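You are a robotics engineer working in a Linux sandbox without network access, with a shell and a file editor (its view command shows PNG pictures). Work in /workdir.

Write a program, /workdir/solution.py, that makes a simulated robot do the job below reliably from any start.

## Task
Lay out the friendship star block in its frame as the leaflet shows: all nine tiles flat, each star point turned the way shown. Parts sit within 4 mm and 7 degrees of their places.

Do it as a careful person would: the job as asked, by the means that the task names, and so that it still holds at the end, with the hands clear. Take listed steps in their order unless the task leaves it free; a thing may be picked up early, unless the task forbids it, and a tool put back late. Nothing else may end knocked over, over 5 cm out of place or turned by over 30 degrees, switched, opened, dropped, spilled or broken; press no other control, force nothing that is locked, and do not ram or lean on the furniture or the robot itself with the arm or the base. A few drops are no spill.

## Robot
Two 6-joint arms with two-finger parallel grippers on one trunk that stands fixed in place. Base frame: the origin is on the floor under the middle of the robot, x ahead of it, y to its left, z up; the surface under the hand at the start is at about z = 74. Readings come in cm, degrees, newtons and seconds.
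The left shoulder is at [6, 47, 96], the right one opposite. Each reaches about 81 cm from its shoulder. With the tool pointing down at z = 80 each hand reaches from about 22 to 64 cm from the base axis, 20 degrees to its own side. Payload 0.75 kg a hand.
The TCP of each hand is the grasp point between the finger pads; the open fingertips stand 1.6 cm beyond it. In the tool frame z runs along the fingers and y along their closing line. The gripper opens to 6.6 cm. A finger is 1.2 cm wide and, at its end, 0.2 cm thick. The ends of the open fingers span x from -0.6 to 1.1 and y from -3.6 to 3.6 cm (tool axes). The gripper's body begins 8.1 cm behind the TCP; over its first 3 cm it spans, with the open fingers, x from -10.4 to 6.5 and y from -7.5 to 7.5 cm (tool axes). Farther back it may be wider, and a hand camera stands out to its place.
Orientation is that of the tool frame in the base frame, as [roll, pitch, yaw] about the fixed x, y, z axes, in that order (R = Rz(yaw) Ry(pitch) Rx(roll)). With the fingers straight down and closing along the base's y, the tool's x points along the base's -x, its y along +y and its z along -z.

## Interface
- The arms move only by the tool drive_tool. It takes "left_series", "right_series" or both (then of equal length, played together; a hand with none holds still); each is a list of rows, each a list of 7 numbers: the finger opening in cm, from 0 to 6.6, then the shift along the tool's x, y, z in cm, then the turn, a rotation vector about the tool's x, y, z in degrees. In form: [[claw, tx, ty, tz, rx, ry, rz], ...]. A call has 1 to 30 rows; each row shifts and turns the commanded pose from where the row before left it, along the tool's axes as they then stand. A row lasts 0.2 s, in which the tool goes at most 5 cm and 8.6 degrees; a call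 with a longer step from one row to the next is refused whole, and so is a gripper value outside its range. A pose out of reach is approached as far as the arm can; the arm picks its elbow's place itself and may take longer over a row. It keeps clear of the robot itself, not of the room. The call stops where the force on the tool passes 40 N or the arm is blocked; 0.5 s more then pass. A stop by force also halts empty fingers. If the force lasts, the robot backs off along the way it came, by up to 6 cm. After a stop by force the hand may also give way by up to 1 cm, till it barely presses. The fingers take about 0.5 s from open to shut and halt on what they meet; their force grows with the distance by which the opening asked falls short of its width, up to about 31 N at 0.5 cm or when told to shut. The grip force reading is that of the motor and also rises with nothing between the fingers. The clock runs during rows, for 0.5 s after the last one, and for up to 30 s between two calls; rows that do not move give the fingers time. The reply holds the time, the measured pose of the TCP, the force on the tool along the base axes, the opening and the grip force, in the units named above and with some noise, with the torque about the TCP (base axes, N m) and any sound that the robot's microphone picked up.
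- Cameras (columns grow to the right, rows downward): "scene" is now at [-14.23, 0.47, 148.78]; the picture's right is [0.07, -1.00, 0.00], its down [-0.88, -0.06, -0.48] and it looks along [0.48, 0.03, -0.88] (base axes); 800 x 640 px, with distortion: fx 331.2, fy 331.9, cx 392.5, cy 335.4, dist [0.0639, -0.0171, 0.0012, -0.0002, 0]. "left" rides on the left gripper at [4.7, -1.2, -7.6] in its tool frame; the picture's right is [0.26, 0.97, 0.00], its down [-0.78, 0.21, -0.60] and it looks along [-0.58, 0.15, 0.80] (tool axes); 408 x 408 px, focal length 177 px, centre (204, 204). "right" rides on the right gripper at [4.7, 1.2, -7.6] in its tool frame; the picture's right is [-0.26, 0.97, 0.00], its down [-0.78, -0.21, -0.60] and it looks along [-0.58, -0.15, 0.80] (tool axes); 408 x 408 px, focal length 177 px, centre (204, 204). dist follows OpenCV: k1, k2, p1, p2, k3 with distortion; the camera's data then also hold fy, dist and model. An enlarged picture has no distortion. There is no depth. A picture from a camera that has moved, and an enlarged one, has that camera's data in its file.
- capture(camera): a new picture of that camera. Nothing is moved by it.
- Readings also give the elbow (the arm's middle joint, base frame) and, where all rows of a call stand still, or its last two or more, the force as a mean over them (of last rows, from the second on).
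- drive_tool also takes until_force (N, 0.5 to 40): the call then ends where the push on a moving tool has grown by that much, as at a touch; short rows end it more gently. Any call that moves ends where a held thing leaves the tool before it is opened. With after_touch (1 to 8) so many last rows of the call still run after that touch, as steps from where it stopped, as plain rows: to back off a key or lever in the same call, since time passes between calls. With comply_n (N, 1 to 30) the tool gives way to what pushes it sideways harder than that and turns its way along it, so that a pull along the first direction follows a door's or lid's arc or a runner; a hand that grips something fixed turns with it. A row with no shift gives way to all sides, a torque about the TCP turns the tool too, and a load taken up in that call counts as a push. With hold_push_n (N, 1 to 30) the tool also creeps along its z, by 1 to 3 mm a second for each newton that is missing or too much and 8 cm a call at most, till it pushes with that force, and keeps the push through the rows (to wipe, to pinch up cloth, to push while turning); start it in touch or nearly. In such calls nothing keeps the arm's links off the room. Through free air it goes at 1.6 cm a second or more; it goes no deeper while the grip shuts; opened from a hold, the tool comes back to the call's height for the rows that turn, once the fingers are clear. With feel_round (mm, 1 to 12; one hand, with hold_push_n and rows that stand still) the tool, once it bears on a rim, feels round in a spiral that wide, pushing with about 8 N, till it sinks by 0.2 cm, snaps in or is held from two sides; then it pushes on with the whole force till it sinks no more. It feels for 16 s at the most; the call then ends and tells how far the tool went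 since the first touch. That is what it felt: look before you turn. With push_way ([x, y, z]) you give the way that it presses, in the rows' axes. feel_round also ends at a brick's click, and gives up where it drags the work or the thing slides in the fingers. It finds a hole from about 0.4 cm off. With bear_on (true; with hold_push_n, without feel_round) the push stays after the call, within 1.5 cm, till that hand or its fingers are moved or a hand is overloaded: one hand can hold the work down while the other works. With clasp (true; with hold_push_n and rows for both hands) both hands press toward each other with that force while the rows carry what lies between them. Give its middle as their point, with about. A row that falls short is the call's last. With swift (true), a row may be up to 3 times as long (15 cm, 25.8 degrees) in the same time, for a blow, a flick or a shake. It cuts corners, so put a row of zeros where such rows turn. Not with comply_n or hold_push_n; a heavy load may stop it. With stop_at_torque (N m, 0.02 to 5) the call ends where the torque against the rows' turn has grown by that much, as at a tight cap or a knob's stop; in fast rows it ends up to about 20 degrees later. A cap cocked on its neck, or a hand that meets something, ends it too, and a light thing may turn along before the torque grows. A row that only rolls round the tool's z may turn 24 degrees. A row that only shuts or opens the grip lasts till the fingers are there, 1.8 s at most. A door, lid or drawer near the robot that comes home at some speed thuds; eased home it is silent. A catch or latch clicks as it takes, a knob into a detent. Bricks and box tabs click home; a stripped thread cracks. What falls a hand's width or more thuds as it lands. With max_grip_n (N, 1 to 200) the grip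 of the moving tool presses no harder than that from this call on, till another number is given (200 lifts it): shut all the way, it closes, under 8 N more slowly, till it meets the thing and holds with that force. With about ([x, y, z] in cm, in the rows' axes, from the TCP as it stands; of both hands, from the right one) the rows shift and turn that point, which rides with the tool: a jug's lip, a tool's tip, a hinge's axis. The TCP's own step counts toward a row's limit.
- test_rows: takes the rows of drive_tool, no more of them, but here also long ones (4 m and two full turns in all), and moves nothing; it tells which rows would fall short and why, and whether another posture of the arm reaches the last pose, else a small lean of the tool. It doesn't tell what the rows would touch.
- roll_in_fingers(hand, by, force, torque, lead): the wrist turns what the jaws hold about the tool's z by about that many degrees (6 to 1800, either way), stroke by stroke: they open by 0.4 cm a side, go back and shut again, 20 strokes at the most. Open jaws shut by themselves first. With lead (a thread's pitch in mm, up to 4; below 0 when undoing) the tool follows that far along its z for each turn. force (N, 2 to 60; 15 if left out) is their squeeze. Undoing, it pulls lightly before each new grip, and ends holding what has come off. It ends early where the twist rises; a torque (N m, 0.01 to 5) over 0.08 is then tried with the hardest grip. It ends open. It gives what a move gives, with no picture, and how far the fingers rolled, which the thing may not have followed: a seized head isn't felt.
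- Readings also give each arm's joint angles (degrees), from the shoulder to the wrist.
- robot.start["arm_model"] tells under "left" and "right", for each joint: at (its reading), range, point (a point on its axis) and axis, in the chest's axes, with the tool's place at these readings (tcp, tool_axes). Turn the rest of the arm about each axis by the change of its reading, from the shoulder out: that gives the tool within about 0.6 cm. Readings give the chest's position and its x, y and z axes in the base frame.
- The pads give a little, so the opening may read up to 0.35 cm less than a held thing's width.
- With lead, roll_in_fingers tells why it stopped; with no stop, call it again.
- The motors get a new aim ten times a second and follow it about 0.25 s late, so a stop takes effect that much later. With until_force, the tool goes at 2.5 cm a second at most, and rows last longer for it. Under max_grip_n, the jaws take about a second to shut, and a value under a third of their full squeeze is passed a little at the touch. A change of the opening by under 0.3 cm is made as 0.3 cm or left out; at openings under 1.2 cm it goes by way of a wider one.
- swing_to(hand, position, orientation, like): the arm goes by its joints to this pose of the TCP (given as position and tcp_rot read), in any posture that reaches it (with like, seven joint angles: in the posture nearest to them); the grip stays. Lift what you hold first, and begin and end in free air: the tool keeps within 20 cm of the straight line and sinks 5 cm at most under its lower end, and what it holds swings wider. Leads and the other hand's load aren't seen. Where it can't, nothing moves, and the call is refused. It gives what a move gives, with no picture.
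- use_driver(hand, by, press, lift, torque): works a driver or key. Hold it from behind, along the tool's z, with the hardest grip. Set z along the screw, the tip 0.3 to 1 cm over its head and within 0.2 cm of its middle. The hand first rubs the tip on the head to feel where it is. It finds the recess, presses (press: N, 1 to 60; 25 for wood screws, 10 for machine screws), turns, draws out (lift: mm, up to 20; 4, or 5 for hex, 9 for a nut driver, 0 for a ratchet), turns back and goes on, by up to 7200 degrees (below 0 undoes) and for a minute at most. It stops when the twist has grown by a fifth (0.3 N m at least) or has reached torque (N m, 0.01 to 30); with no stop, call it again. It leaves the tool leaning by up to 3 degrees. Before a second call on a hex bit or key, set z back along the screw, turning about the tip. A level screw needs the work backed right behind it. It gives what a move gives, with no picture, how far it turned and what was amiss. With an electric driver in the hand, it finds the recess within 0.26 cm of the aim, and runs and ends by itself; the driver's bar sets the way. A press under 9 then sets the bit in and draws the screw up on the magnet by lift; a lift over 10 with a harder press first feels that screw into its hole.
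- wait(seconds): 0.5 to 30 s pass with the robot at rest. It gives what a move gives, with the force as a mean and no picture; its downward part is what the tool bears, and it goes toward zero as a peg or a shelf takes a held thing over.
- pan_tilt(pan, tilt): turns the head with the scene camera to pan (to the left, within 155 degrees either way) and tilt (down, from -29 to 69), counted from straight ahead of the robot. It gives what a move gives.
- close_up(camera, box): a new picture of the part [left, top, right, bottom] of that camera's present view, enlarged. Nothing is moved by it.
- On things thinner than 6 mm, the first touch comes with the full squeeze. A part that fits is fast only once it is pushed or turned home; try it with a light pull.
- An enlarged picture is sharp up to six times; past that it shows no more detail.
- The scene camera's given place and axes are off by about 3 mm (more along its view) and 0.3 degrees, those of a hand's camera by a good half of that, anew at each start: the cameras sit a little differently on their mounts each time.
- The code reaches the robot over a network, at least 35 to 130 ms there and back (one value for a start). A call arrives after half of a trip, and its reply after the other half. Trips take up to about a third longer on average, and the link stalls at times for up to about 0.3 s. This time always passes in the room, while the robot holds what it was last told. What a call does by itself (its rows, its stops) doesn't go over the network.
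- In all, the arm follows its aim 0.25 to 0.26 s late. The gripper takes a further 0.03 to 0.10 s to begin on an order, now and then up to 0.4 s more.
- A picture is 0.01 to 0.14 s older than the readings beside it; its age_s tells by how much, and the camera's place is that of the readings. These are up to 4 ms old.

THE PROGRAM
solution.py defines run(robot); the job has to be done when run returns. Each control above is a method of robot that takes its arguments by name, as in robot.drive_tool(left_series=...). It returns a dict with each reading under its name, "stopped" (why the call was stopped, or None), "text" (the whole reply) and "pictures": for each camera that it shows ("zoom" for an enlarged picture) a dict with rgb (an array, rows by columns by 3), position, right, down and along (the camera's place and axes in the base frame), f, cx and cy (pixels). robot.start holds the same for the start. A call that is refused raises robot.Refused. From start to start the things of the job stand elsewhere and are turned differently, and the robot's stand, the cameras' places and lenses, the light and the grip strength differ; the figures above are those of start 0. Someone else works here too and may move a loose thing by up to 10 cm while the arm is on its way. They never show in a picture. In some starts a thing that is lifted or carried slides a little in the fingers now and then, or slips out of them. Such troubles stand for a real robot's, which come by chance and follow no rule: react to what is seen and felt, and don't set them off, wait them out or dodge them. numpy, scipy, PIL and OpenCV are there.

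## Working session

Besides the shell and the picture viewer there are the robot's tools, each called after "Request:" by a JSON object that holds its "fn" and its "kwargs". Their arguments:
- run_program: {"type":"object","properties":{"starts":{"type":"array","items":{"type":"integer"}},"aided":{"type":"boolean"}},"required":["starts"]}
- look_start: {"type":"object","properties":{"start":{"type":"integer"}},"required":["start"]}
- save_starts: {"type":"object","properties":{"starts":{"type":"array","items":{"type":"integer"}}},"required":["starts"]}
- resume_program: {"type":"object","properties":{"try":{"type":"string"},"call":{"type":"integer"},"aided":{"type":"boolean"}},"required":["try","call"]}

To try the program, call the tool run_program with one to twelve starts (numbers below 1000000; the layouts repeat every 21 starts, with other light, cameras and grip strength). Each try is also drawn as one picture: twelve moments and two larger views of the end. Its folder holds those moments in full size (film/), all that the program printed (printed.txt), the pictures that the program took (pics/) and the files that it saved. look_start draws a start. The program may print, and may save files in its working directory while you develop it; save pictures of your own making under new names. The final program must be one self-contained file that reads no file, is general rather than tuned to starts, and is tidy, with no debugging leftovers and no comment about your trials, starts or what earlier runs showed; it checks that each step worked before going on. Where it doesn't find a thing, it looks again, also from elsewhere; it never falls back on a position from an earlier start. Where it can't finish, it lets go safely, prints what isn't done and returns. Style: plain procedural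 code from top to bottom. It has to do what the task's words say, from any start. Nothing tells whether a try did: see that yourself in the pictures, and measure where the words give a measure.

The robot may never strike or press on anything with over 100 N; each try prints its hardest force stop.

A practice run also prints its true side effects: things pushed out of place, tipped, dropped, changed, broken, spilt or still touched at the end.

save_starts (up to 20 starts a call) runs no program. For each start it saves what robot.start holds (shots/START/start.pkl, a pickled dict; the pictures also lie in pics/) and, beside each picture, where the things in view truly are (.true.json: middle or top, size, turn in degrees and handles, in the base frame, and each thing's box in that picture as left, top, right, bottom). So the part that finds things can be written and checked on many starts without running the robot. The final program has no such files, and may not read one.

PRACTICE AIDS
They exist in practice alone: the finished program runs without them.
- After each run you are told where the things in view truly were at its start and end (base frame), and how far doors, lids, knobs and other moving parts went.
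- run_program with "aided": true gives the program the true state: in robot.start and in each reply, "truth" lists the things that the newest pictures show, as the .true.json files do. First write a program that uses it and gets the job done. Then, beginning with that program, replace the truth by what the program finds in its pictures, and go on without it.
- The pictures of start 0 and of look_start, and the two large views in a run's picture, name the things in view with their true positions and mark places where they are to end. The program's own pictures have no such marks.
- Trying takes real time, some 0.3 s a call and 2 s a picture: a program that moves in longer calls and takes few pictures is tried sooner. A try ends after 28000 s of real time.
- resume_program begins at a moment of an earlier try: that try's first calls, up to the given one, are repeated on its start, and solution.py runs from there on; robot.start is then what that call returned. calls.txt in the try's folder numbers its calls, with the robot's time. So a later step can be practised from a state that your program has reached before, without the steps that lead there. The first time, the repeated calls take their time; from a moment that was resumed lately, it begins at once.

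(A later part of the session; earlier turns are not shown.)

Request:
{"fn": "run_program", "kwargs": {"starts": [0,1], "aided": true}}

```text
start 0: the program ran to its end; ended at 6 s after 7 calls; force stops 0; side effects: none; picture: runs/003_start0/film.png
truly, at the start (base frame, cm): block frame middle [56.2, -2.5, 74.8], turned -88.0 degrees; corner tile middle [58.8, 20.0, 74.8], turned 31.0 degrees; star point tile middle [32.1, -33.2, 74.8], turned -131.0 degrees; corner tile middle [54.4, -22.3, 74.8], turned 53.0 degrees; star point tile middle [33.3, 0.5, 74.8], turned -167.0 degrees; centre tile middle [67.3, 28.6, 74.8], turned -65.0 degrees; star point tile middle [46.4, -31.8, 74.8], turned 19.0 degrees; corner tile middle [38.0, -14.7, 74.8], turned -99.0 degrees; star point tile middle [47.0, 24.7, 74.8], turned -121.0 degrees; corner tile middle [35.2, 32.2, 74.8], turned 87.0 degrees
truly, at the end (base frame, cm): block frame middle [56.2, -2.5, 74.8], turned -88.0 degrees; corner tile middle [58.8, 20.0, 74.8], turned 31.0 degrees; star point tile middle [32.1, -33.2, 74.8], turned -131.0 degrees; corner tile middle [54.4, -22.3, 74.8], turned 53.0 degrees; star point tile middle [33.3, 0.5, 74.8], turned -167.0 degrees; centre tile middle [67.3, 28.6, 74.8], turned -65.0 degrees; star point tile middle [46.4, -31.8, 74.8], turned 19.0 degrees; corner tile middle [38.0, -14.7, 74.8], turned -99.0 degrees; star point tile middle [47.0, 24.7, 74.8], turned -121.0 degrees; corner tile middle [35.2, 32.2, 74.8], turned 87.0 degrees
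_tcp_rot: [179.7, -1.1, -179.9]
right_ft_force: [4.9, -0.9, 1.4]
right_moment: [0.02, 0.07, -0.08]
right_grip_width: 6.6
right_grip_force: 0.0
right_joint angles: [-18.0, -17.8, 0.0, 120.9, 0.0, 78.0, -18.2]
right_elbow: [2.71, -45.92, 126.39]
chest position: [-0.0, -0.01, 95.99]
chest axes: [[1.0, -0.0001, 0.0], [0.0001, 1.0, 0.0], [0.0, 0.0, 1.0]]
head pan, tilt: [4.1, 61.5]
time_s: 5.4
left_position: [30.04, 54.85, 99.53]
left_tcp_rot: [-179.7, -1.1, 179.9]
left_ft_force: [4.6, 0.7, 2.2]
left_moment: [-0.07, 0.08, 0.09]
left_grip_width: 6.6
left_grip_force: 0.0
left_joint angles: [-18.0, -17.8, 0.0, 121.1, -0.1, 77.9, -18.1]
left_elbow: [2.69, 45.91, 126.4]
right_position: [30.02, -54.88, 99.58]
right_tcp_rot: [179.7, -1.1, -179.8]
right_ft_force: [4.2, -0.2, 1.2]
right_moment: [0.06, 0.08, -0.07]
right_grip_width: 6.6
right_grip_force: 0.1
right_joint angles: [-18.1, -17.9, 0.0, 121.0, 0.0, 78.0, -18.4]
right_elbow: [2.6, -45.91, 126.41]
chest position: [-0.0, -0.01, 95.99]
chest axes: [[1.0, 0.0, 0.0], [0.0, 1.0, 0.0], [0.0, 0.0, 1.0]]
head pan, tilt: [0.0, 45.1] dict_keys(['stopped', 'text', 'time_s', 'left_position', 'left_tcp_rot', 'left_ft_force', 'left_moment', 'left_grip_width', 'left_grip_force', 'left_joint angles', 'left_elbow', 'right_position', 'right_tcp_rot', 'right_ft_force', 'right_moment', 'right_grip_width', 'right_grip_force', 'right_joint angles', 'right_elbow', 'chest position', 'chest axes', 'head pan, tilt', 'truth', 'pictures']) dict_keys([])
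taken dict_keys(['stopped', 'text', 'taken', 'truth', 'pictures'])
4.02 times; it has an f, cx and cy of its own {'position': array([-12.58,  -0.  , 150.88]), 'right': array([-8.e-04, -1.e+00,  0.e+00]), 'down': array([-7.087e-01,  6.000e-04, -7.055e-01]), 'along': array([ 7.055e-01, -6.000e-04, -7.087e-01]), 'f': 1332.7, 'cx': 370.1, 'cy': 697.9, 'age_s': 0.022} (640, 800, 3)
4.03 times; it has an f, cx and cy of its own {'position': array([-12.58,  -0.  , 150.88]), 'right': array([-8.e-04, -1.e+00,  0.e+00]), 'down': array([-7.087e-01,  6.000e-04, -7.055e-01]), 'along': array([ 7.055e-01, -6.000e-04, -7.087e-01]), 'f': 1335.2, 'cx': 330.1, 'cy': 222.4, 'age_s': 0.042} (640, 800, 3)
2.04 times; it has an f, cx and cy of its own {'position': array([-12.58,  -0.  , 150.88]), 'right': array([-8.e-04, -1.e+00,  0.e+00]), 'down': array([-7.087e-01,  6.000e-04, -7.055e-01]), 'along': array([ 7.055e-01, -6.000e-04, -7.087e-01]), 'f': 676.2, 'cx': 385.3, 'cy': 271.7, 'age_s': 0.052} (640, 800, 3)

start 1: the program ran to its end; ended at 6 s after 7 calls; force stops 0; side effects: none; picture: runs/003_start1/film.png
truly, at the start (base frame, cm): block frame middle [45.8, -5.2, 74.8], turned 78.0 degrees; corner tile middle [65.2, 10.9, 74.8], turned -113.0 degrees; star point tile middle [46.1, -28.6, 74.8], turned 47.0 degrees; corner tile middle [41.3, -37.5, 74.8], turned 74.0 degrees; star point tile middle [70.5, 23.9, 74.8], turned -18.0 degrees; centre tile middle [62.6, -14.3, 74.8], turned 88.0 degrees; star point tile middle [58.0, -29.3, 74.8], turned -106.0 degrees; corner tile middle [60.3, -37.0, 74.8], turned -99.0 degrees; star point tile middle [61.3, 23.1, 74.8], turned 89.0 degrees; corner tile middle [39.3, 28.0, 74.8], turned 97.0 degrees
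truly, at the end (base frame, cm): block frame middle [45.8, -5.2, 74.8], turned 78.0 degrees; corner tile middle [65.2, 10.9, 74.8], turned -113.0 degrees; star point tile middle [46.1, -28.6, 74.8], turned 47.0 degrees; corner tile middle [41.3, -37.5, 74.8], turned 74.0 degrees; star point tile middle [70.5, 23.9, 74.8], turned -18.0 degrees; centre tile middle [62.6, -14.3, 74.8], turned 88.0 degrees; star point tile middle [58.0, -29.3, 74.8], turned -106.0 degrees; corner tile middle [60.3, -37.0, 74.8], turned -99.0 degrees; star point tile middle [61.3, 23.1, 74.8], turned 89.0 degrees; corner tile middle [39.3, 28.0, 74.8], turned 97.0 degrees
]
right_tcp_rot: [179.7, -1.1, -179.8]
right_ft_force: [4.3, -0.4, 0.5]
right_moment: [0.04, 0.01, -0.09]
right_grip_width: 6.59
right_grip_force: 0.0
right_joint angles: [-18.0, -17.8, 0.0, 121.0, 0.0, 78.1, -18.2]
right_elbow: [2.61, -45.89, 126.39]
chest position: [-0.0, 0.02, 95.99]
chest axes: [[1.0, 0.0, 0.0], [0.0, 1.0, 0.0], [0.0, 0.0, 1.0]]
head pan, tilt: [-8.2, 54.1]
time_s: 5.2
left_position: [29.91, 55.1, 99.54]
left_tcp_rot: [-179.8, -0.9, -179.9]
left_ft_force: [4.9, 2.4, 0.3]
left_moment: [0.04, 0.07, -0.04]
left_grip_width: 6.59
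left_grip_force: 0.1
left_joint angles: [-18.7, -18.0, 0.0, 121.2, -0.1, 77.8, -18.7]
left_elbow: [2.6, 45.8, 126.39]
right_position: [30.0, -54.85, 99.58]
right_tcp_rot: [179.7, -1.1, -179.8]
right_ft_force: [5.6, -0.2, 2.0]
right_moment: [0.06, 0.08, -0.1]
right_grip_width: 6.59
right_grip_force: 0.1
right_joint angles: [-18.1, -17.9, 0.0, 121.1, 0.0, 78.0, -18.3]
right_elbow: [2.61, -45.89, 126.39]
chest position: [-0.0, 0.02, 95.99]
chest axes: [[1.0, 0.0, 0.0], [0.0, 1.0, 0.0], [0.0, 0.0, 1.0]]
head pan, tilt: [0.0, 44.9] dict_keys(['stopped', 'text', 'time_s', 'left_position', 'left_tcp_rot', 'left_ft_force', 'left_moment', 'left_grip_width', 'left_grip_force', 'left_joint angles', 'left_elbow', 'right_position', 'right_tcp_rot', 'right_ft_force', 'right_moment', 'right_grip_width', 'right_grip_force', 'right_joint angles', 'right_elbow', 'chest position', 'chest axes', 'head pan, tilt', 'truth', 'pictures']) dict_keys([])
taken dict_keys(['stopped', 'text', 'taken', 'truth', 'pictures'])
4.02 times; it has an f, cx and cy of its own {'position': array([-12.57,  -0.  , 150.91]), 'right': array([-6.e-04, -1.e+00,  0.e+00]), 'down': array([-7.064e-01,  4.000e-04, -7.079e-01]), 'along': array([ 7.079e-01, -4.000e-04, -7.064e-01]), 'f': 1618.1, 'cx': 370.1, 'cy': 698.7, 'age_s': 0.034} (640, 800, 3)
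4.02 times; it has an f, cx and cy of its own {'position': array([-12.57,  -0.  , 150.91]), 'right': array([-6.e-04, -1.e+00,  0.e+00]), 'down': array([-7.064e-01,  4.000e-04, -7.079e-01]), 'along': array([ 7.079e-01, -4.000e-04, -7.064e-01]), 'f': 1620.9, 'cx': 330.1, 'cy': 222.1, 'age_s': 0.041} (640, 800, 3)
2.03 times; it has an f, cx and cy of its own {'position': array([-12.57,  -0.  , 150.91]), 'right': array([-6.e-04, -1.e+00,  0.e+00]), 'down': array([-7.064e-01,  4.000e-04, -7.079e-01]), 'along': array([ 7.079e-01, -4.000e-04, -7.064e-01]), 'f': 817.8, 'cx': 385.2, 'cy': 271.6, 'age_s': 0.024} (640, 800, 3)
```

```bash
cd /workdir; ls -R runs/003_start0; head -c 1500 runs/003_start0/printed.txt; cat runs/003_start0/calls.txt
```

```text
runs/003_start0:
calls.txt
film
film.png
pics
printed.txt
solution.py

runs/003_start0/film:
00_0s.png
01_0s.png
02_5s.png
03_5s.png
04_5s.png
05_5s.png
06_6s.png
07_6s.png
08_6s.png
09_6s.png
10_6s.png
11_6s.png

runs/003_start0/pics:
000_left.json
000_left.png
000_right.json
000_right.png
000_scene.json
000_scene.png
005_scene.json
005_scene.png
006_zoom.json
006_zoom.png
007_zoom.json
007_zoom.png
008_zoom.json
008_zoom.png
[{'name': 'block frame', 'centre': [56.2, -2.5, 74.8], 'size': [21.2, 21.2, 1.6], 'yaw': -88.0, 'tilt': 0, 'foot_top_z': [74.0, 75.6]}, {'name': 'corner tile', 'centre': [58.8, 20.0, 74.8], 'size': [5.1, 5.1, 1.6], 'yaw': 31.0, 'tilt': 0, 'foot_top_z': [74.0, 75.6]}, {'name': 'star point tile', 'centre': [32.1, -33.2, 74.8], 'size': [5.1, 5.1, 1.6], 'yaw': -131.0, 'tilt': 0, 'foot_top_z': [74.0, 75.6]}, {'name': 'corner tile', 'centre': [54.4, -22.3, 74.8], 'size': [5.1, 5.1, 1.6], 'yaw': 53.0, 'tilt': 0, 'foot_top_z': [74.0, 75.6]}, {'name': 'star point tile', 'centre': [33.3, 0.5, 74.8], 'size': [5.1,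 5.1, 1.6], 'yaw': -167.0, 'tilt': 0, 'foot_top_z': [74.0, 75.6]}, {'name': 'centre tile', 'centre': [67.3, 28.6, 74.8], 'size': [5.1, 5.1, 1.6], 'yaw': -65.0, 'tilt': 0, 'foot_top_z': [74.0, 75.6]}, {'name': 'star point tile', 'centre': [46.4, -31.8, 74.8], 'size': [5.1, 5.1, 1.6], 'yaw': 19.0, 'tilt': 0, 'foot_top_z': [74.0, 75.6]}, {'name': 'corner tile', 'centre': [38.0, -14.7, 74.8], 'size': [5.1, 5.1, 1.6], 'yaw': -99.0, 'tilt': 0, 'foot_top_z': [74.0, 75.6]}, {'name': 'star point tile', 'centre': [47.0, 24.7, 74.8], 'size': [5.1, 5.1, 1.6], 'yaw': -121.0, 'tilt': 0, 'foot_top_z': [74.0, 75.6]}, {'name': 'corner tile', 'centre': [35.2, 32.2, 74.8], 'size': [5.1, 5.1, 1.6], 'yaw': 87.0, 'tilt': 0, 'foot_top_z': [74.0, 75.6]}]
time_s: 2.2
left_position: [30.09, 54.86, 99.57]
left_tcp_rot: [-179.8, -1.1, 179.9]
left_ft_force: [5.9, 1.4, 1.6]
left_moment: [-0.06, 0.08, 0.11]
1 2.2 s swing_to
2 4.1 s swing_to
3 5.4 s pan_tilt
4 5.5 s capture
5 5.6 s close_up
6 5.8 s close_up
7 5.9 s close_up
```

View /workdir/runs/003_start0/film.png

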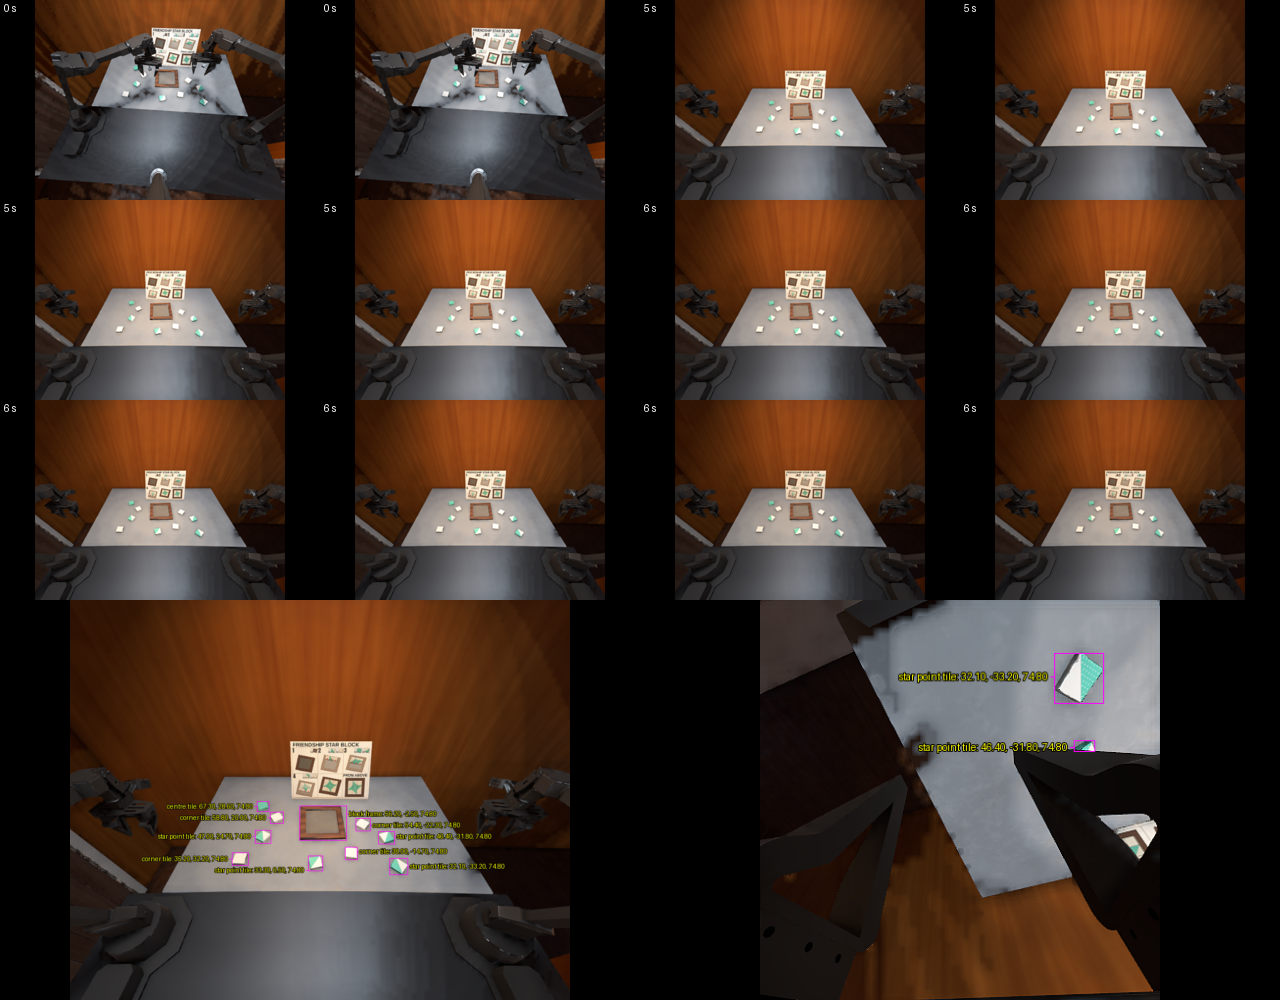

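View /workdir/runs/003_start1/pics/006_zoom.png

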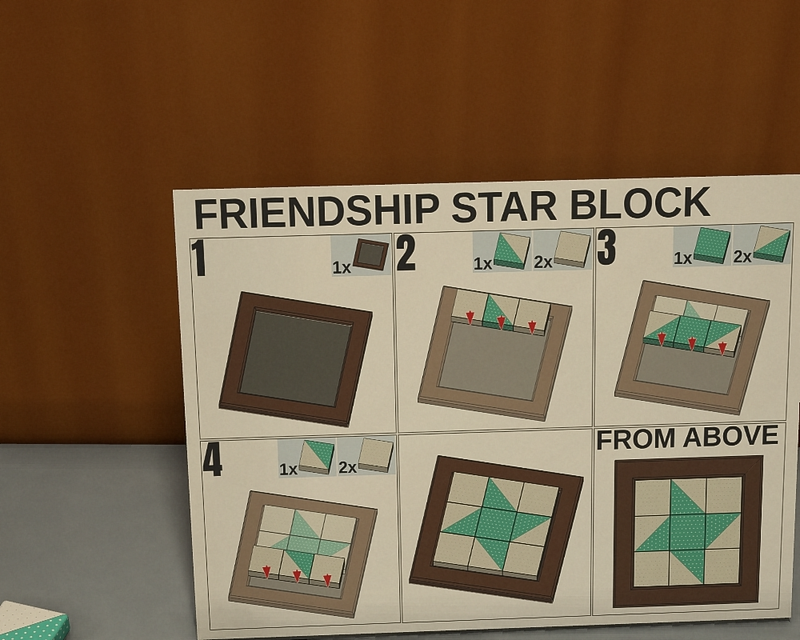

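View /workdir/runs/003_start0/pics/007_zoom.png

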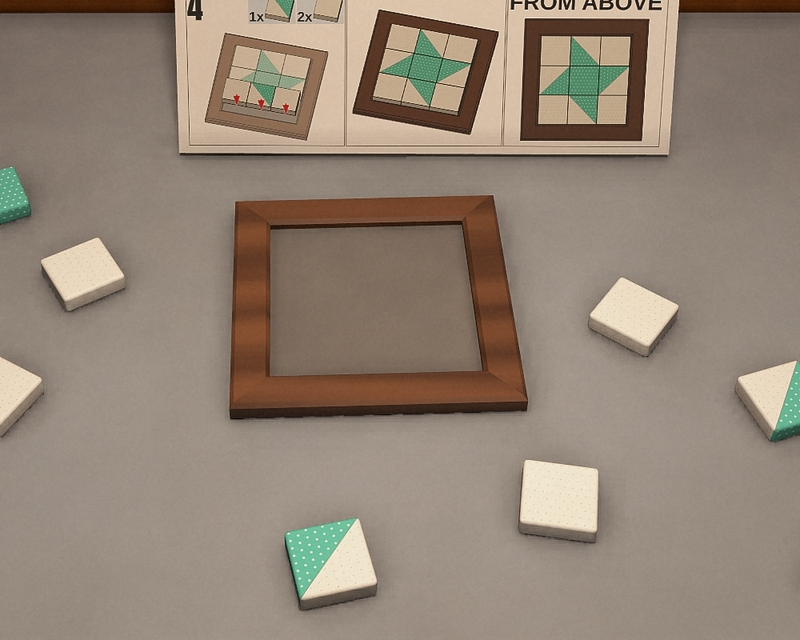

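View /workdir/runs/003_start0/pics/006_zoom.png

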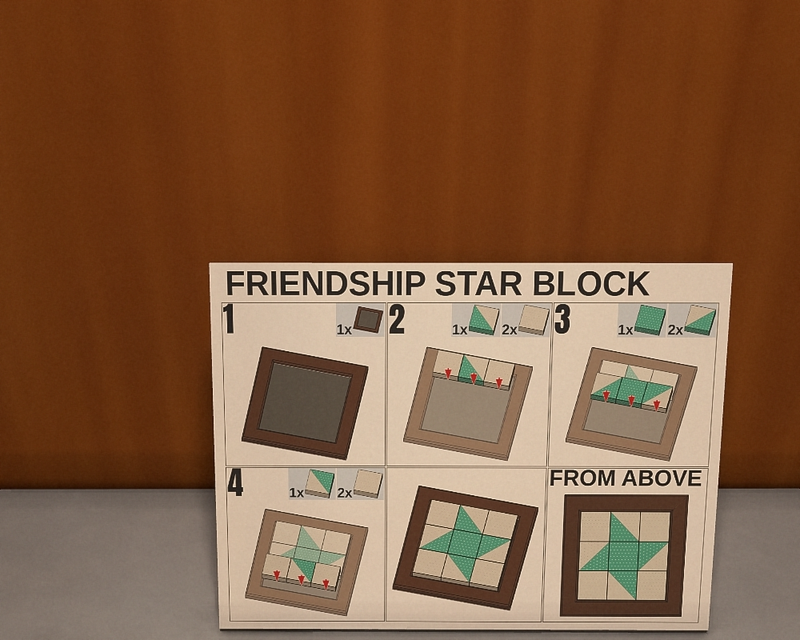

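```bash
cd /workdir; cat > tmp/reach.py <<'EOF'
import json, numpy as np
for i in range(20):
    t=json.load(open(f'shots/{i}/pics/000_scene.true.json'))['things']
    seen={}
    for c in ('scene','left','right'):
        for th in json.load(open(f'shots/{i}/pics/000_{c}.true.json'))['things']:
            seen[tuple(th['centre'])]=th
    t=list(seen.values())
    d=lambda p:(np.hypot(p[0]-6,p[1]-47),np.hypot(p[0]-6,p[1]+47))
    f=[x for x in t if 'frame' in x['name']][0]
    tl=[x for x in t if 'frame' not in x['name']]
    P=np.array([x['centre'][:2] for x in tl])
    D=np.linalg.norm(P[:,None]-P[None],axis=2)+np.eye(len(P))*99
    print(i,len(tl),f['centre'][:2],(f['yaw']+45)%90-45,np.round(d(f['centre']),1),'tiles',sorted([round(min(d(x['centre']))) for x in tl]),'L',sum(x['centre'][1]>0 for x in tl),'x',P[:,0].min(),P[:,0].max(),'y',P[:,1].min(),P[:,1].max(),'gap',D.min().round(1))
EOF
python3 tmp/reach.py
python3 - <<'EOF'
import cv2, json, numpy as np
im=cv2.imread('/workdir/runs/003_start0/pics/007_zoom.png')
cv2.imwrite('/workdir/tmp/a.png',cv2.resize(im[180:430,215:545],None,fx=3.5,fy=3.5,interpolation=cv2.INTER_CUBIC))
EOF
```

```text
0 9 [56.2, -2.5] 2.0 [70.5 67.1] tiles [30, 33, 43, 45, 47, 54, 54, 59, 64] L 5 x 32.1 67.3 y -33.2 32.2 gap 12.1
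1 9 [45.8, -5.2] -12.0 [65.6 57.7] tiles [37, 38, 44, 55, 55, 60, 65, 69, 69] L 4 x 39.3 70.5 y -37.5 28.0 gap 8.0
2 9 [46.9, -9.8] 5.0 [70.  55.3] tiles [39, 41, 41, 46, 50, 57, 63, 66, 68] L 5 x 34.9 64.1 y -41.6 32.3 gap 10.0
3 9 [47.8, -4.5] 1.0 [66.3 59.6] tiles [30, 31, 38, 42, 49, 54, 55, 58, 62] L 5 x 28.7 65.1 y -36.0 27.9 gap 9.8
4 9 [55.8, -2.2] -3.0 [70. 67.] tiles [37, 39, 44, 52, 53, 54, 55, 55, 63] L 5 x 36.9 60.9 y -43.3 27.4 gap 8.1
5 9 [56.0, 1.1] -7.0 [67.9 69.4] tiles [31, 40, 44, 53, 53, 56, 58, 65, 67] L 5 x 35.8 68.7 y -28.2 37.6 gap 9.9
6 9 [59.3, -6.3] -1.0 [75.4 67.1] tiles [42, 43, 45, 48, 48, 53, 55, 63, 64] L 6 x 36.6 67.1 y -41.4 26.8 gap 9.3
7 9 [35.7, -7.1] -1.0 [61.7 49.7] tiles [33, 35, 45, 51, 55, 61, 66, 67, 70] L 4 x 30.7 72.2 y -34.4 24.6 gap 9.4
8 10 [40.9, -6.8] -12.0 [64.1 53.2] tiles [27, 43, 49, 50, 51, 58, 61, 61, 66, 84] L 5 x 27.0 80.7 y -39.5 24.7 gap 11.8
9 9 [43.3, -1.6] 2.0 [61.3 58.8] tiles [38, 40, 41, 52, 59, 64, 65, 69, 72] L 4 x 33.1 70.5 y -34.3 25.2 gap 11.4
10 10 [53.1, -5.8] 7.0 [70.8 62.6] tiles [37, 38, 46, 48, 49, 51, 59, 62, 63, 85] L 5 x 31.5 80.2 y -42.2 34.6 gap 11.0
11 9 [54.9, 2.2] -3.0 [66.3 69.4] tiles [44, 47, 48, 50, 50, 52, 52, 55, 60] L 5 x 31.5 59.8 y -31.5 34.4 gap 8.6
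12 9 [39.8, -7.4] 8.0 [64.  52.1] tiles [33, 34, 39, 48, 56, 63, 64, 64, 66] L 5 x 33.7 68.0 y -37.3 28.1 gap 8.5
13 9 [57.4, -0.8] 2.0 [70.2 69.1] tiles [31, 43, 43, 48, 48, 52, 59, 59, 66] L 4 x 29.8 65.7 y -40.8 32.0 gap 9.4
14 9 [53.6, -8.7] 1.0 [73.3 61.1] tiles [28, 37, 41, 41, 45, 47, 56, 62, 67] L 5 x 29.1 63.3 y -37.8 30.9 gap 8.8
15 9 [60.7, -4.6] 1.0 [75.2 69.2] tiles [27, 40, 47, 48, 50, 51, 59, 62, 71] L 4 x 29.5 67.5 y -34.7 34.5 gap 12.0
16 9 [50.7, -4.5] -13.0 [68.2 61.7] tiles [36, 41, 47, 48, 51, 51, 58, 61, 69] L 5 x 36.7 71.1 y -36.8 33.7 gap 9.7
17 9 [57.9, -14.8] -2.0 [80.7 61.1] tiles [33, 39, 42, 45, 46, 51, 51, 59, 71] L 4 x 33.2 67.3 y -48.3 26.7 gap 12.0
18 9 [57.4, -8.2] -4.0 [75.4 64.4] tiles [42, 44, 45, 48, 53, 56, 58, 62, 65] L 5 x 34.3 64.6 y -38.9 29.7 gap 8.8
19 9 [50.3, -13.2] -1.0 [74.7 55.7] tiles [39, 46, 52, 54, 54, 56, 61, 68, 70] L 5 x 33.6 66.9 y -51.0 24.4 gap 9.0
```

View /workdir/tmp/a.png

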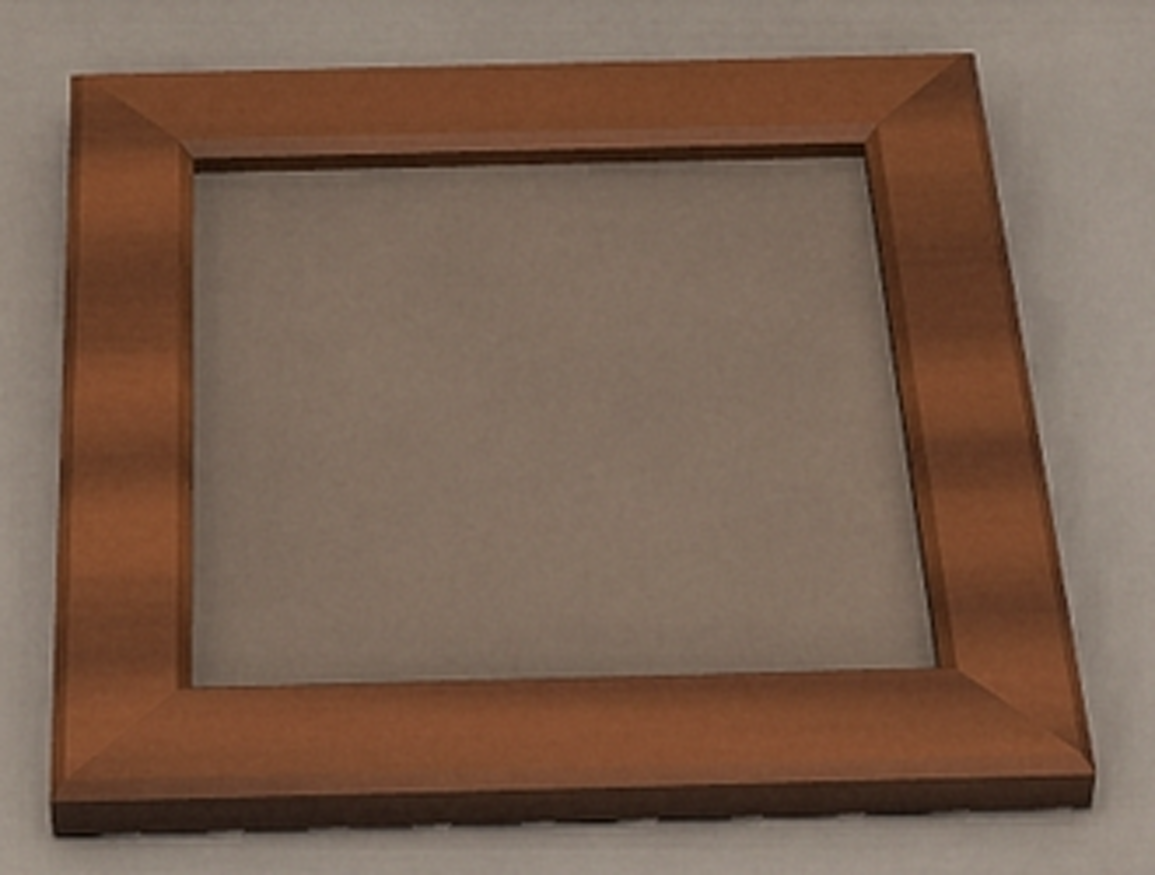

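```bash
cd /workdir; grep -o '{"name": "[^"]*", "centre": \[80[^}]*}' shots/8/pics/*.true.json shots/10/pics/*.true.json; cat > solution.py <<'EOF'
import numpy as np, cv2, pickle
from scipy.spatial.transform import Rotation as Rot

LOG = []
def pose(r, h):
    return np.array(r[h+'_position']), Rot.from_euler('xyz', r[h+'_tcp_rot'], degrees=True).as_matrix()

def show(tag, r, h='right'):
    print(tag, r['time_s'], r[h+'_position'], r[h+'_tcp_rot'], 'F', r[h+'_ft_force'], 'w', r[h+'_grip_width'], r[h+'_grip_force'], r[h+'_joint angles'], r['stopped'], list(r['pictures']))
    LOG.append((tag, r))

def run(robot):
    h = 'right'
    robot.swing_to(hand='left', position=[30, 55, 100], orientation=[180, 0, 180])
    r = robot.swing_to(hand='right', position=[42, -8, 86], orientation=[180, 0, 180]); show('swing', r)
    robot.pan_tilt(pan=0, tilt=52)
    def snap(tag):
        p = robot.capture(camera=h); LOG.append((tag+'_cap', p))
    snap('a')
    p = robot.close_up(camera=h, box=[100, 80, 300, 280]); LOG.append(('zoom', p)); print(p['text'], p['pictures']['zoom']['rgb'].shape)
    p = robot.close_up(camera=h, box=[0, 0, 408, 408]); LOG.append(('zoom', p)); print(p['text'], p['pictures']['zoom']['rgb'].shape)
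    def rows(tag, rr, **k):
        r = robot.drive_tool(right_series=rr, **k); show(tag, r); return r
    for i in range(3):
        r = rows('zero', [[6.6, 0, 0, 0, 0, 0, 0]])
    print(r['text'])
    for i in range(6):
        rows('x+.1', [[6.6, 0.1, 0, 0, 0, 0, 0]])
    for i in range(6):
        rows('x-.1', [[6.6, -0.1, 0, 0, 0, 0, 0]])
    for i in range(6):
        rows('y+.1', [[6.6, 0, 0.1, 0, 0, 0, 0]])
    for i in range(6):
        rows('y-.1', [[6.6, 0, -0.1, 0, 0, 0, 0]])
    for i in range(6):
        rows('z+.2', [[6.6, 0, 0, 0.2, 0, 0, 0]])
    for i in range(6):
        rows('z-.2', [[6.6, 0, 0, -0.2, 0, 0, 0]])
    for i in range(4):
        rows('rz+1', [[6.6, 0, 0, 0, 0, 0, 1]])
    for i in range(4):
        rows('rz-1', [[6.6, 0, 0, 0, 0, 0, -1]])
    pickle.dump(LOG, open('log.pkl', 'wb'))
EOF
```

```text
shots/8/pics/000_left.true.json:{"name": "star block leaflet", "centre": [80.7, -9.4, 87.3], "size": [42.0, 19.3, 26.5], "yaw": -88.0, "tilt": 0, "foot_top_z": [74.0, 100.5], "box": [9, 224, 185, 377]}
shots/8/pics/000_right.true.json:{"name": "star block leaflet", "centre": [80.7, -9.4, 87.3], "size": [42.0, 19.3, 26.5], "yaw": -88.0, "tilt": 0, "foot_top_z": [74.0, 100.5], "box": [229, 210, 408, 387]}
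shots/8/pics/000_scene.true.json:{"name": "star block leaflet", "centre": [80.7, -9.4, 87.3], "size": [42.0, 19.3, 26.5], "yaw": -88.0, "tilt": 0, "foot_top_z": [74.0, 100.5], "box": [241, 93, 405, 234]}
shots/10/pics/000_left.true.json:{"name": "star block leaflet", "centre": [80.2, -6.4, 87.3], "size": [42.0, 19.3, 26.5], "yaw": -93.0, "tilt": 0, "foot_top_z": [74.0, 100.5], "box": [0, 215, 172, 374]}
shots/10/pics/000_right.true.json:{"name": "star block leaflet", "centre": [80.2, -6.4, 87.3], "size": [42.0, 19.3, 26.5], "yaw": -93.0, "tilt": 0, "foot_top_z": [74.0, 100.5], "box": [230, 214, 408, 402]}
shots/10/pics/000_scene.true.json:{"name": "star block leaflet", "centre": [80.2, -6.4, 87.3], "size": [42.0, 19.3, 26.5], "yaw": -93.0, "tilt": 0, "foot_top_z": [74.0, 100.5], "box": [353, 215, 516, 334]}
```

Request:
{"fn": "run_program", "kwargs": {"starts": [1], "aided": true}}

```text
start 1: the program ran to its end; ended at 44 s after 53 calls; force stops 0; side effects: none; picture: runs/004_start1/film.png
truly, at the start (base frame, cm): block frame middle [45.8, -5.2, 74.8], turned 78.0 degrees; corner tile middle [65.2, 10.9, 74.8], turned -113.0 degrees; star point tile middle [46.1, -28.6, 74.8], turned 47.0 degrees; corner tile middle [41.3, -37.5, 74.8], turned 74.0 degrees; star point tile middle [70.5, 23.9, 74.8], turned -18.0 degrees; centre tile middle [62.6, -14.3, 74.8], turned 88.0 degrees; star point tile middle [58.0, -29.3, 74.8], turned -106.0 degrees; corner tile middle [60.3, -37.0, 74.8], turned -99.0 degrees; star point tile middle [61.3, 23.1, 74.8], turned 89.0 degrees; corner tile middle [39.3, 28.0, 74.8], turned 97.0 degrees
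truly, at the end (base frame, cm): block frame middle [45.8, -5.2, 74.8], turned 78.0 degrees; corner tile middle [65.2, 10.9, 74.8], turned -113.0 degrees; star point tile middle [46.1, -28.6, 74.8], turned 47.0 degrees; corner tile middle [41.3, -37.5, 74.8], turned 74.0 degrees; star point tile middle [70.5, 23.9, 74.8], turned -18.0 degrees; centre tile middle [62.6, -14.3, 74.8], turned 88.0 degrees; star point tile middle [58.0, -29.3, 74.8], turned -106.0 degrees; corner tile middle [60.3, -37.0, 74.8], turned -99.0 degrees; star point tile middle [61.3, 23.1, 74.8], turned 89.0 degrees; corner tile middle [39.3, 28.0, 74.8], turned 97.0 degrees; star block leaflet middle [81.4, -8.7, 87.3], turned -86.0 degrees
9.9] F [3.5, 3.4, 0.5] w 6.59 0.0 [47.5, 43.1, 0.0, 65.4, 0.1, 73.1, 47.3] None []
z+.2 29.8 [41.62, -8.1, 84.26] [-179.0, -1.0, -179.9] F [2.2, 4.9, 1.0] w 6.59 0.2 [47.5, 43.0, 0.0, 65.6, 0.1, 72.8, 47.3] None []
z+.2 30.6 [41.65, -8.1, 84.16] [-179.1, -0.9, -179.9] F [3.0, 3.0, 1.2] w 6.59 0.0 [47.5, 43.0, 0.0, 65.9, 0.1, 72.4, 47.3] None []
z+.2 31.4 [41.68, -8.08, 84.13] [-179.2, -0.8, -179.9] F [2.0, 2.4, 0.5] w 6.59 0.2 [47.5, 43.0, 0.0, 65.9, 0.1, 72.2, 47.3] None []
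z+.2 32.3 [41.66, -8.11, 83.98] [-179.2, -0.8, -179.9] F [1.2, 2.5, 1.3] w 6.59 0.1 [47.5, 43.0, 0.0, 66.2, 0.1, 71.8, 47.3] None []
z-.2 33.1 [41.66, -8.12, 83.97] [-179.2, -0.8, -179.9] F [2.7, 2.2, -0.1] w 6.59 0.0 [47.5, 43.0, 0.0, 66.3, 0.1, 71.8, 47.3] None []
z-.2 33.9 [41.52, -8.27, 83.98] [-178.8, -1.2, -179.9] F [-2.7, -2.3, -0.1] w 6.59 0.0 [47.5, 43.1, 0.0, 66.3, 0.1, 72.4, 47.3] None []
z-.2 34.8 [41.47, -8.32, 83.99] [-178.7, -1.3, -179.9] F [-1.6, -0.3, -1.2] w 6.59 0.1 [47.5, 43.1, 0.0, 66.2, 0.1, 72.6, 47.3] None []
z-.2 35.6 [41.45, -8.37, 83.98] [-178.6, -1.4, -179.9] F [-2.0, -1.0, -0.3] w 6.59 0.1 [47.4, 43.1, 0.0, 66.2, 0.1, 72.8, 47.3] None []
z-.2 36.4 [41.38, -8.41, 84.01] [-178.4, -1.6, -179.9] F [-2.7, -2.8, -1.4] w 6.59 0.2 [47.4, 43.1, 0.0, 66.2, 0.1, 73.1, 47.3] None []
z-.2 37.3 [41.36, -8.43, 84.08] [-178.2, -1.7, -179.9] F [-1.6, -1.4, -2.5] w 6.59 0.0 [47.4, 43.0, 0.0, 66.1, 0.1, 73.4, 47.3] None []
rz+1 38.1 [41.33, -8.38, 84.1] [-178.4, -1.8, 179.8] F [-1.5, -1.1, -1.9] w 6.59 0.0 [47.4, 43.0, 0.0, 66.1, 0.3, 73.4, 47.5] None []
rz+1 38.9 [41.41, -8.47, 84.1] [-178.1, -1.5, 178.6] F [0.1, 1.1, -2.0] w 6.59 0.1 [47.4, 43.0, 0.0, 66.1, 0.0, 73.4, 48.7] None []
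rz+1 39.8 [41.38, -8.42, 84.12] [-178.3, -1.6, 177.7] F [2.0, 1.2, -1.3] w 6.59 0.1 [47.4, 43.0, 0.0, 66.0, 0.2, 73.3, 49.6] None []
rz+1 40.6 [41.44, -8.36, 84.39] [-178.2, -1.6, 176.7] F [-2.0, -2.2, -0.6] w 6.59 0.0 [47.4, 43.0, 0.0, 65.5, 0.2, 73.9, 50.6] None []
rz-1 41.4 [41.46, -8.34, 84.4] [-178.3, -1.5, 176.7] F [-1.0, -0.9, -0.7] w 6.59 0.1 [47.4, 43.0, 0.0, 65.5, 0.2, 73.8, 50.6] None []
rz-1 42.3 [41.47, -8.34, 84.41] [-178.3, -1.6, 177.7] F [-2.0, -1.4, -1.3] w 6.59 0.1 [47.4, 43.0, 0.0, 65.5, 0.2, 73.8, 49.6] None []
rz-1 43.1 [41.48, -8.33, 84.43] [-178.4, -1.6, 178.6] F [-1.3, -1.2, -1.4] w 6.59 0.0 [47.4, 43.0, 0.0, 65.5, 0.1, 73.8, 48.7] None []
rz-1 43.9 [41.49, -8.33, 84.44] [-178.4, -1.6, 179.7] F [-1.6, -0.9, -2.2] w 6.59 0.1 [47.4, 43.0, 0.0, 65.4, 0.1, 73.8, 47.7] None []
```

```bash
cd /workdir; cut -c1-175 runs/004_start1/printed.txt | head -52; ls runs/004_start1 runs/004_start1/pics
```

```text
swing 3.2 [41.33, -8.36, 85.07] [-178.7, -1.2, -179.9] F [-6.5, -7.4, 0.3] w 6.59 0.0 [47.6, 41.9, 0.0, 66.2, 0.1, 73.7, 47.3] None []
2.04 times; it has an f, cx and cy of its own (408, 408, 3)
1.00 times; it has an f, cx and cy of its own (408, 408, 3)
zero 5.7 [41.39, -8.29, 85.04] [-178.8, -1.1, -179.9] F [-5.5, -5.5, 0.3] w 6.59 0.0 [47.5, 42.0, 0.0, 66.0, 0.1, 73.6, 47.3] None []
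zero 6.5 [41.4, -8.28, 85.04] [-178.8, -1.1, -179.9] F [-4.7, -5.6, 1.0] w 6.59 0.0 [47.5, 42.0, 0.0, 66.0, 0.1, 73.6, 47.3] None []
zero 7.3 [41.41, -8.28, 85.04] [-178.8, -1.1, -179.9] F [-5.6, -5.6, -0.1] w 6.59 0.1 [47.5, 42.0, 0.0, 66.0, 0.1, 73.6, 47.3] None []
time_s: 7.3
left_position: [29.88, 55.15, 99.53]
left_tcp_rot: [-179.7, -0.9, -179.9]
left_ft_force: [3.9, 2.3, 0.8]
left_mean force: [3.42, 1.86, 1.12]
left_moment: [0.01, 0.06, -0.04]
left_grip_width: 6.59
left_grip_force: 0.0
left_joint angles: [-18.8, -18.0, 0.0, 121.3, -0.1, 77.8, -18.7]
left_elbow: [2.61, 45.79, 126.42]
right_position: [41.41, -8.28, 85.04]
right_tcp_rot: [-178.8, -1.1, -179.9]
right_ft_force: [-5.6, -5.6, -0.1]
right_mean force: [-5.37, -5.29, 0.31]
right_moment: [-0.05, 0.02, -0.09]
right_grip_width: 6.59
right_grip_force: 0.1
right_joint angles: [47.5, 42.0, 0.0, 66.0, 0.1, 73.6, 47.3]
right_elbow: [22.52, -28.89, 114.29]
right joints allow a turn about the tool's z of: [120.0, -220.0]
chest position: [-0.0, 0.02, 95.99]
chest axes: [[1.0, 0.0, 0.0], [0.0, 1.0, 0.0], [0.0, 0.0, 1.0]]
head pan, tilt: [-0.1, 52.0]
x+.1 8.2 [41.43, -8.28, 85.05] [-178.8, -1.1, -179.9] F [-5.6, -5.1, 1.2] w 6.59 0.1 [47.5, 42.0, 0.0, 66.0, 0.1, 73.6, 47.3] None []
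x+.1 9.0 [41.49, -8.23, 85.06] [-179.1, -0.9, -179.9] F [-0.7, -0.5, 1.5] w 6.59 0.0 [47.5, 42.0, 0.0, 66.0, 0.1, 73.4, 47.3] None []
x+.1 9.8 [41.48, -8.23, 85.05] [-179.0, -0.9, -179.9] F [0.2, -0.3, 0.3] w 6.59 0.1 [47.5, 42.0, 0.0, 66.0, 0.1, 73.3, 47.3] None []
x+.1 10.7 [41.48, -8.24, 85.01] [-179.1, -0.9, -179.9] F [2.7, 2.4, 0.9] w 6.59 0.0 [47.5, 42.0, 0.0, 66.1, 0.1, 73.3, 47.3] None []
x+.1 11.5 [41.49, -8.23, 84.98] [-179.0, -0.9, -179.9] F [2.7, 2.9, 0.8] w 6.59 0.0 [47.5, 42.0, 0.0, 66.1, 0.1, 73.3, 47.3] None []
x+.1 12.3 [41.4, -8.33, 84.81] [-178.9, -1.1, -179.9] F [4.3, 3.6, 0.1] w 6.59 0.1 [47.5, 42.0, 0.0, 66.5, 0.1, 73.0, 47.3] None []
x-.1 13.2 [41.39, -8.33, 84.81] [-178.9, -1.1, -179.9] F [-0.4, -1.6, -0.7] w 6.59 0.0 [47.5, 42.0, 0.0, 66.5, 0.1, 73.0, 47.3] None []
x-.1 14.0 [41.36, -8.35, 84.81] [-178.8, -1.1, -179.9] F [-2.3, -2.8, 0.2] w 6.59 0.1 [47.5, 42.0, 0.0, 66.5, 0.1, 73.1, 47.3] None []
x-.1 14.8 [41.35, -8.36, 84.81] [-178.8, -1.2, -179.9] F [-3.3, -4.3, 0.1] w 6.59 0.1 [47.5, 42.1, 0.0, 66.4, 0.1, 73.2, 47.3] None []
x-.1 15.6 [41.34, -8.37, 84.82] [-178.7, -1.2, -179.9] F [-5.8, -6.8, 0.1] w 6.59 0.1 [47.5, 42.1, 0.0, 66.4, 0.1, 73.3, 47.3] None []
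x-.1 16.5 [41.4, -8.32, 84.89] [-178.8, -1.2, -179.9] F [-6.8, -5.4, -0.6] w 6.59 0.0 [47.5, 42.1, 0.0, 66.2, 0.1, 73.4, 47.3] None []
x-.1 17.3 [41.46, -8.25, 85.04] [-178.9, -1.1, -179.9] F [-5.7, -6.4, -0.3] w 6.59 0.0 [47.5, 42.1, 0.0, 65.9, 0.1, 73.6, 47.3] None []
y+.1 18.1 [41.53, -8.18, 85.05] [-178.9, -1.1, -179.9] F [-7.1, -7.9, 0.6] w 6.59 0.0 [47.5, 42.3, 0.0, 65.5, 0.1, 73.8, 47.3] None []
y+.1 19.0 [41.54, -8.2, 84.98] [-178.8, -1.2, -179.9] F [-5.8, -6.7, 0.8] w 6.59 0.1 [47.5, 42.4, 0.0, 65.4, 0.1, 73.8, 47.3] None []
y+.1 19.8 [41.58, -8.14, 85.0] [-178.9, -1.1, -179.9] F [-6.0, -6.5, 1.3] w 6.59 0.1 [47.5, 42.6, 0.0, 65.1, 0.1, 74.0, 47.3] None []
y+.1 20.6 [41.66, -8.07, 85.02] [-178.9, -1.1, -179.9] F [-6.9, -7.4, 0.3] w 6.59 0.1 [47.5, 42.7, 0.0, 64.7, 0.1, 74.2, 47.3] None []
y+.1 21.5 [41.72, -7.98, 85.07] [-178.9, -1.1, -179.9] F [-6.1, -7.2, 0.5] w 6.59 0.1 [47.5, 42.9, 0.0, 64.3, 0.1, 74.4, 47.3] None []
y+.1 22.3 [41.75, -7.95, 85.02] [-178.9, -1.1, -179.9] F [-5.8, -6.7, 0.0] w 6.59 0.2 [47.5, 43.1, 0.0, 64.1, 0.1, 74.4, 47.3] None []
y-.1 23.1 [41.75, -7.94, 85.02] [-178.9, -1.1, -179.9] F [-5.9, -5.1, 0.6] w 6.59 0.1 [47.5, 43.1, 0.0, 64.1, 0.1, 74.4, 47.3] None []
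y-.1 24.0 [41.76, -7.93, 85.02] [-178.9, -1.1, -179.9] F [-2.3, -2.3, 0.9] w 6.59 0.0 [47.5, 43.1, 0.0, 64.1, 0.1, 74.4, 47.3] None []
y-.1 24.8 [41.78, -7.89, 85.0] [-179.0, -1.0, -179.9] F [0.3, 1.9, 1.0] w 6.59 0.0 [47.5, 43.1, 0.0, 64.1, 0.1, 74.3, 47.3] None []
y-.1 25.6 [41.69, -7.98, 84.75] [-178.9, -1.1, -179.9] F [3.3, 3.6, 0.2] w 6.59 0.0 [47.5, 43.1, 0.0, 64.6, 0.1, 73.9, 47.3] None []
y-.1 26.4 [41.69, -7.99, 84.74] [-178.9, -1.2, -179.9] F [3.8, 3.7, 0.1] w 6.59 0.1 [47.5, 43.1, 0.0, 64.6, 0.1, 73.9, 47.3] None []
runs/004_start1:
calls.txt
film
film.png
log.pkl
pics
printed.txt
solution.py

runs/004_start1/pics:
000_left.json
000_left.png
000_right.json
000_right.png
000_scene.json
000_scene.png
004_right.json
004_right.png
005_zoom.json
005_zoom.png
006_zoom.json
006_zoom.png
```

```bash
cd /workdir; python3 - <<'EOF'
import cv2, json, numpy as np
ims=[cv2.imread(f'/workdir/runs/004_start1/pics/{n}.png') for n in ('004_right','005_zoom','006_zoom')]
cv2.imwrite('/workdir/tmp/a.png',cv2.resize(np.hstack(ims),None,fx=1.3,fy=1.3,interpolation=cv2.INTER_CUBIC))
for n in ('004_right','005_zoom','006_zoom'): print(open(f'/workdir/runs/004_start1/pics/{n}.json').read())
EOF
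```

```text
{"position": [36.73, -6.96, 92.69], "right": [0.2522, 0.9673, -0.0263], "down": [0.7882, -0.1896, 0.5854], "along": [0.5613, -0.1684, -0.8103], "f": 177.2, "cx": 204.0, "cy": 204.0, "age_s": 0.051}
{"position": [36.73, -6.96, 92.69], "right": [0.2523, 0.9673, -0.0263], "down": [0.7881, -0.1897, 0.5854], "along": [0.5613, -0.1684, -0.8103], "f": 361.5, "cx": 212.2, "cy": 253.0, "age_s": 0.047}
{"position": [36.73, -6.96, 92.69], "right": [0.2523, 0.9673, -0.0262], "down": [0.7881, -0.1897, 0.5855], "along": [0.5613, -0.1684, -0.8103], "f": 177.2, "cx": 204.0, "cy": 204.0, "age_s": 0.034}
```

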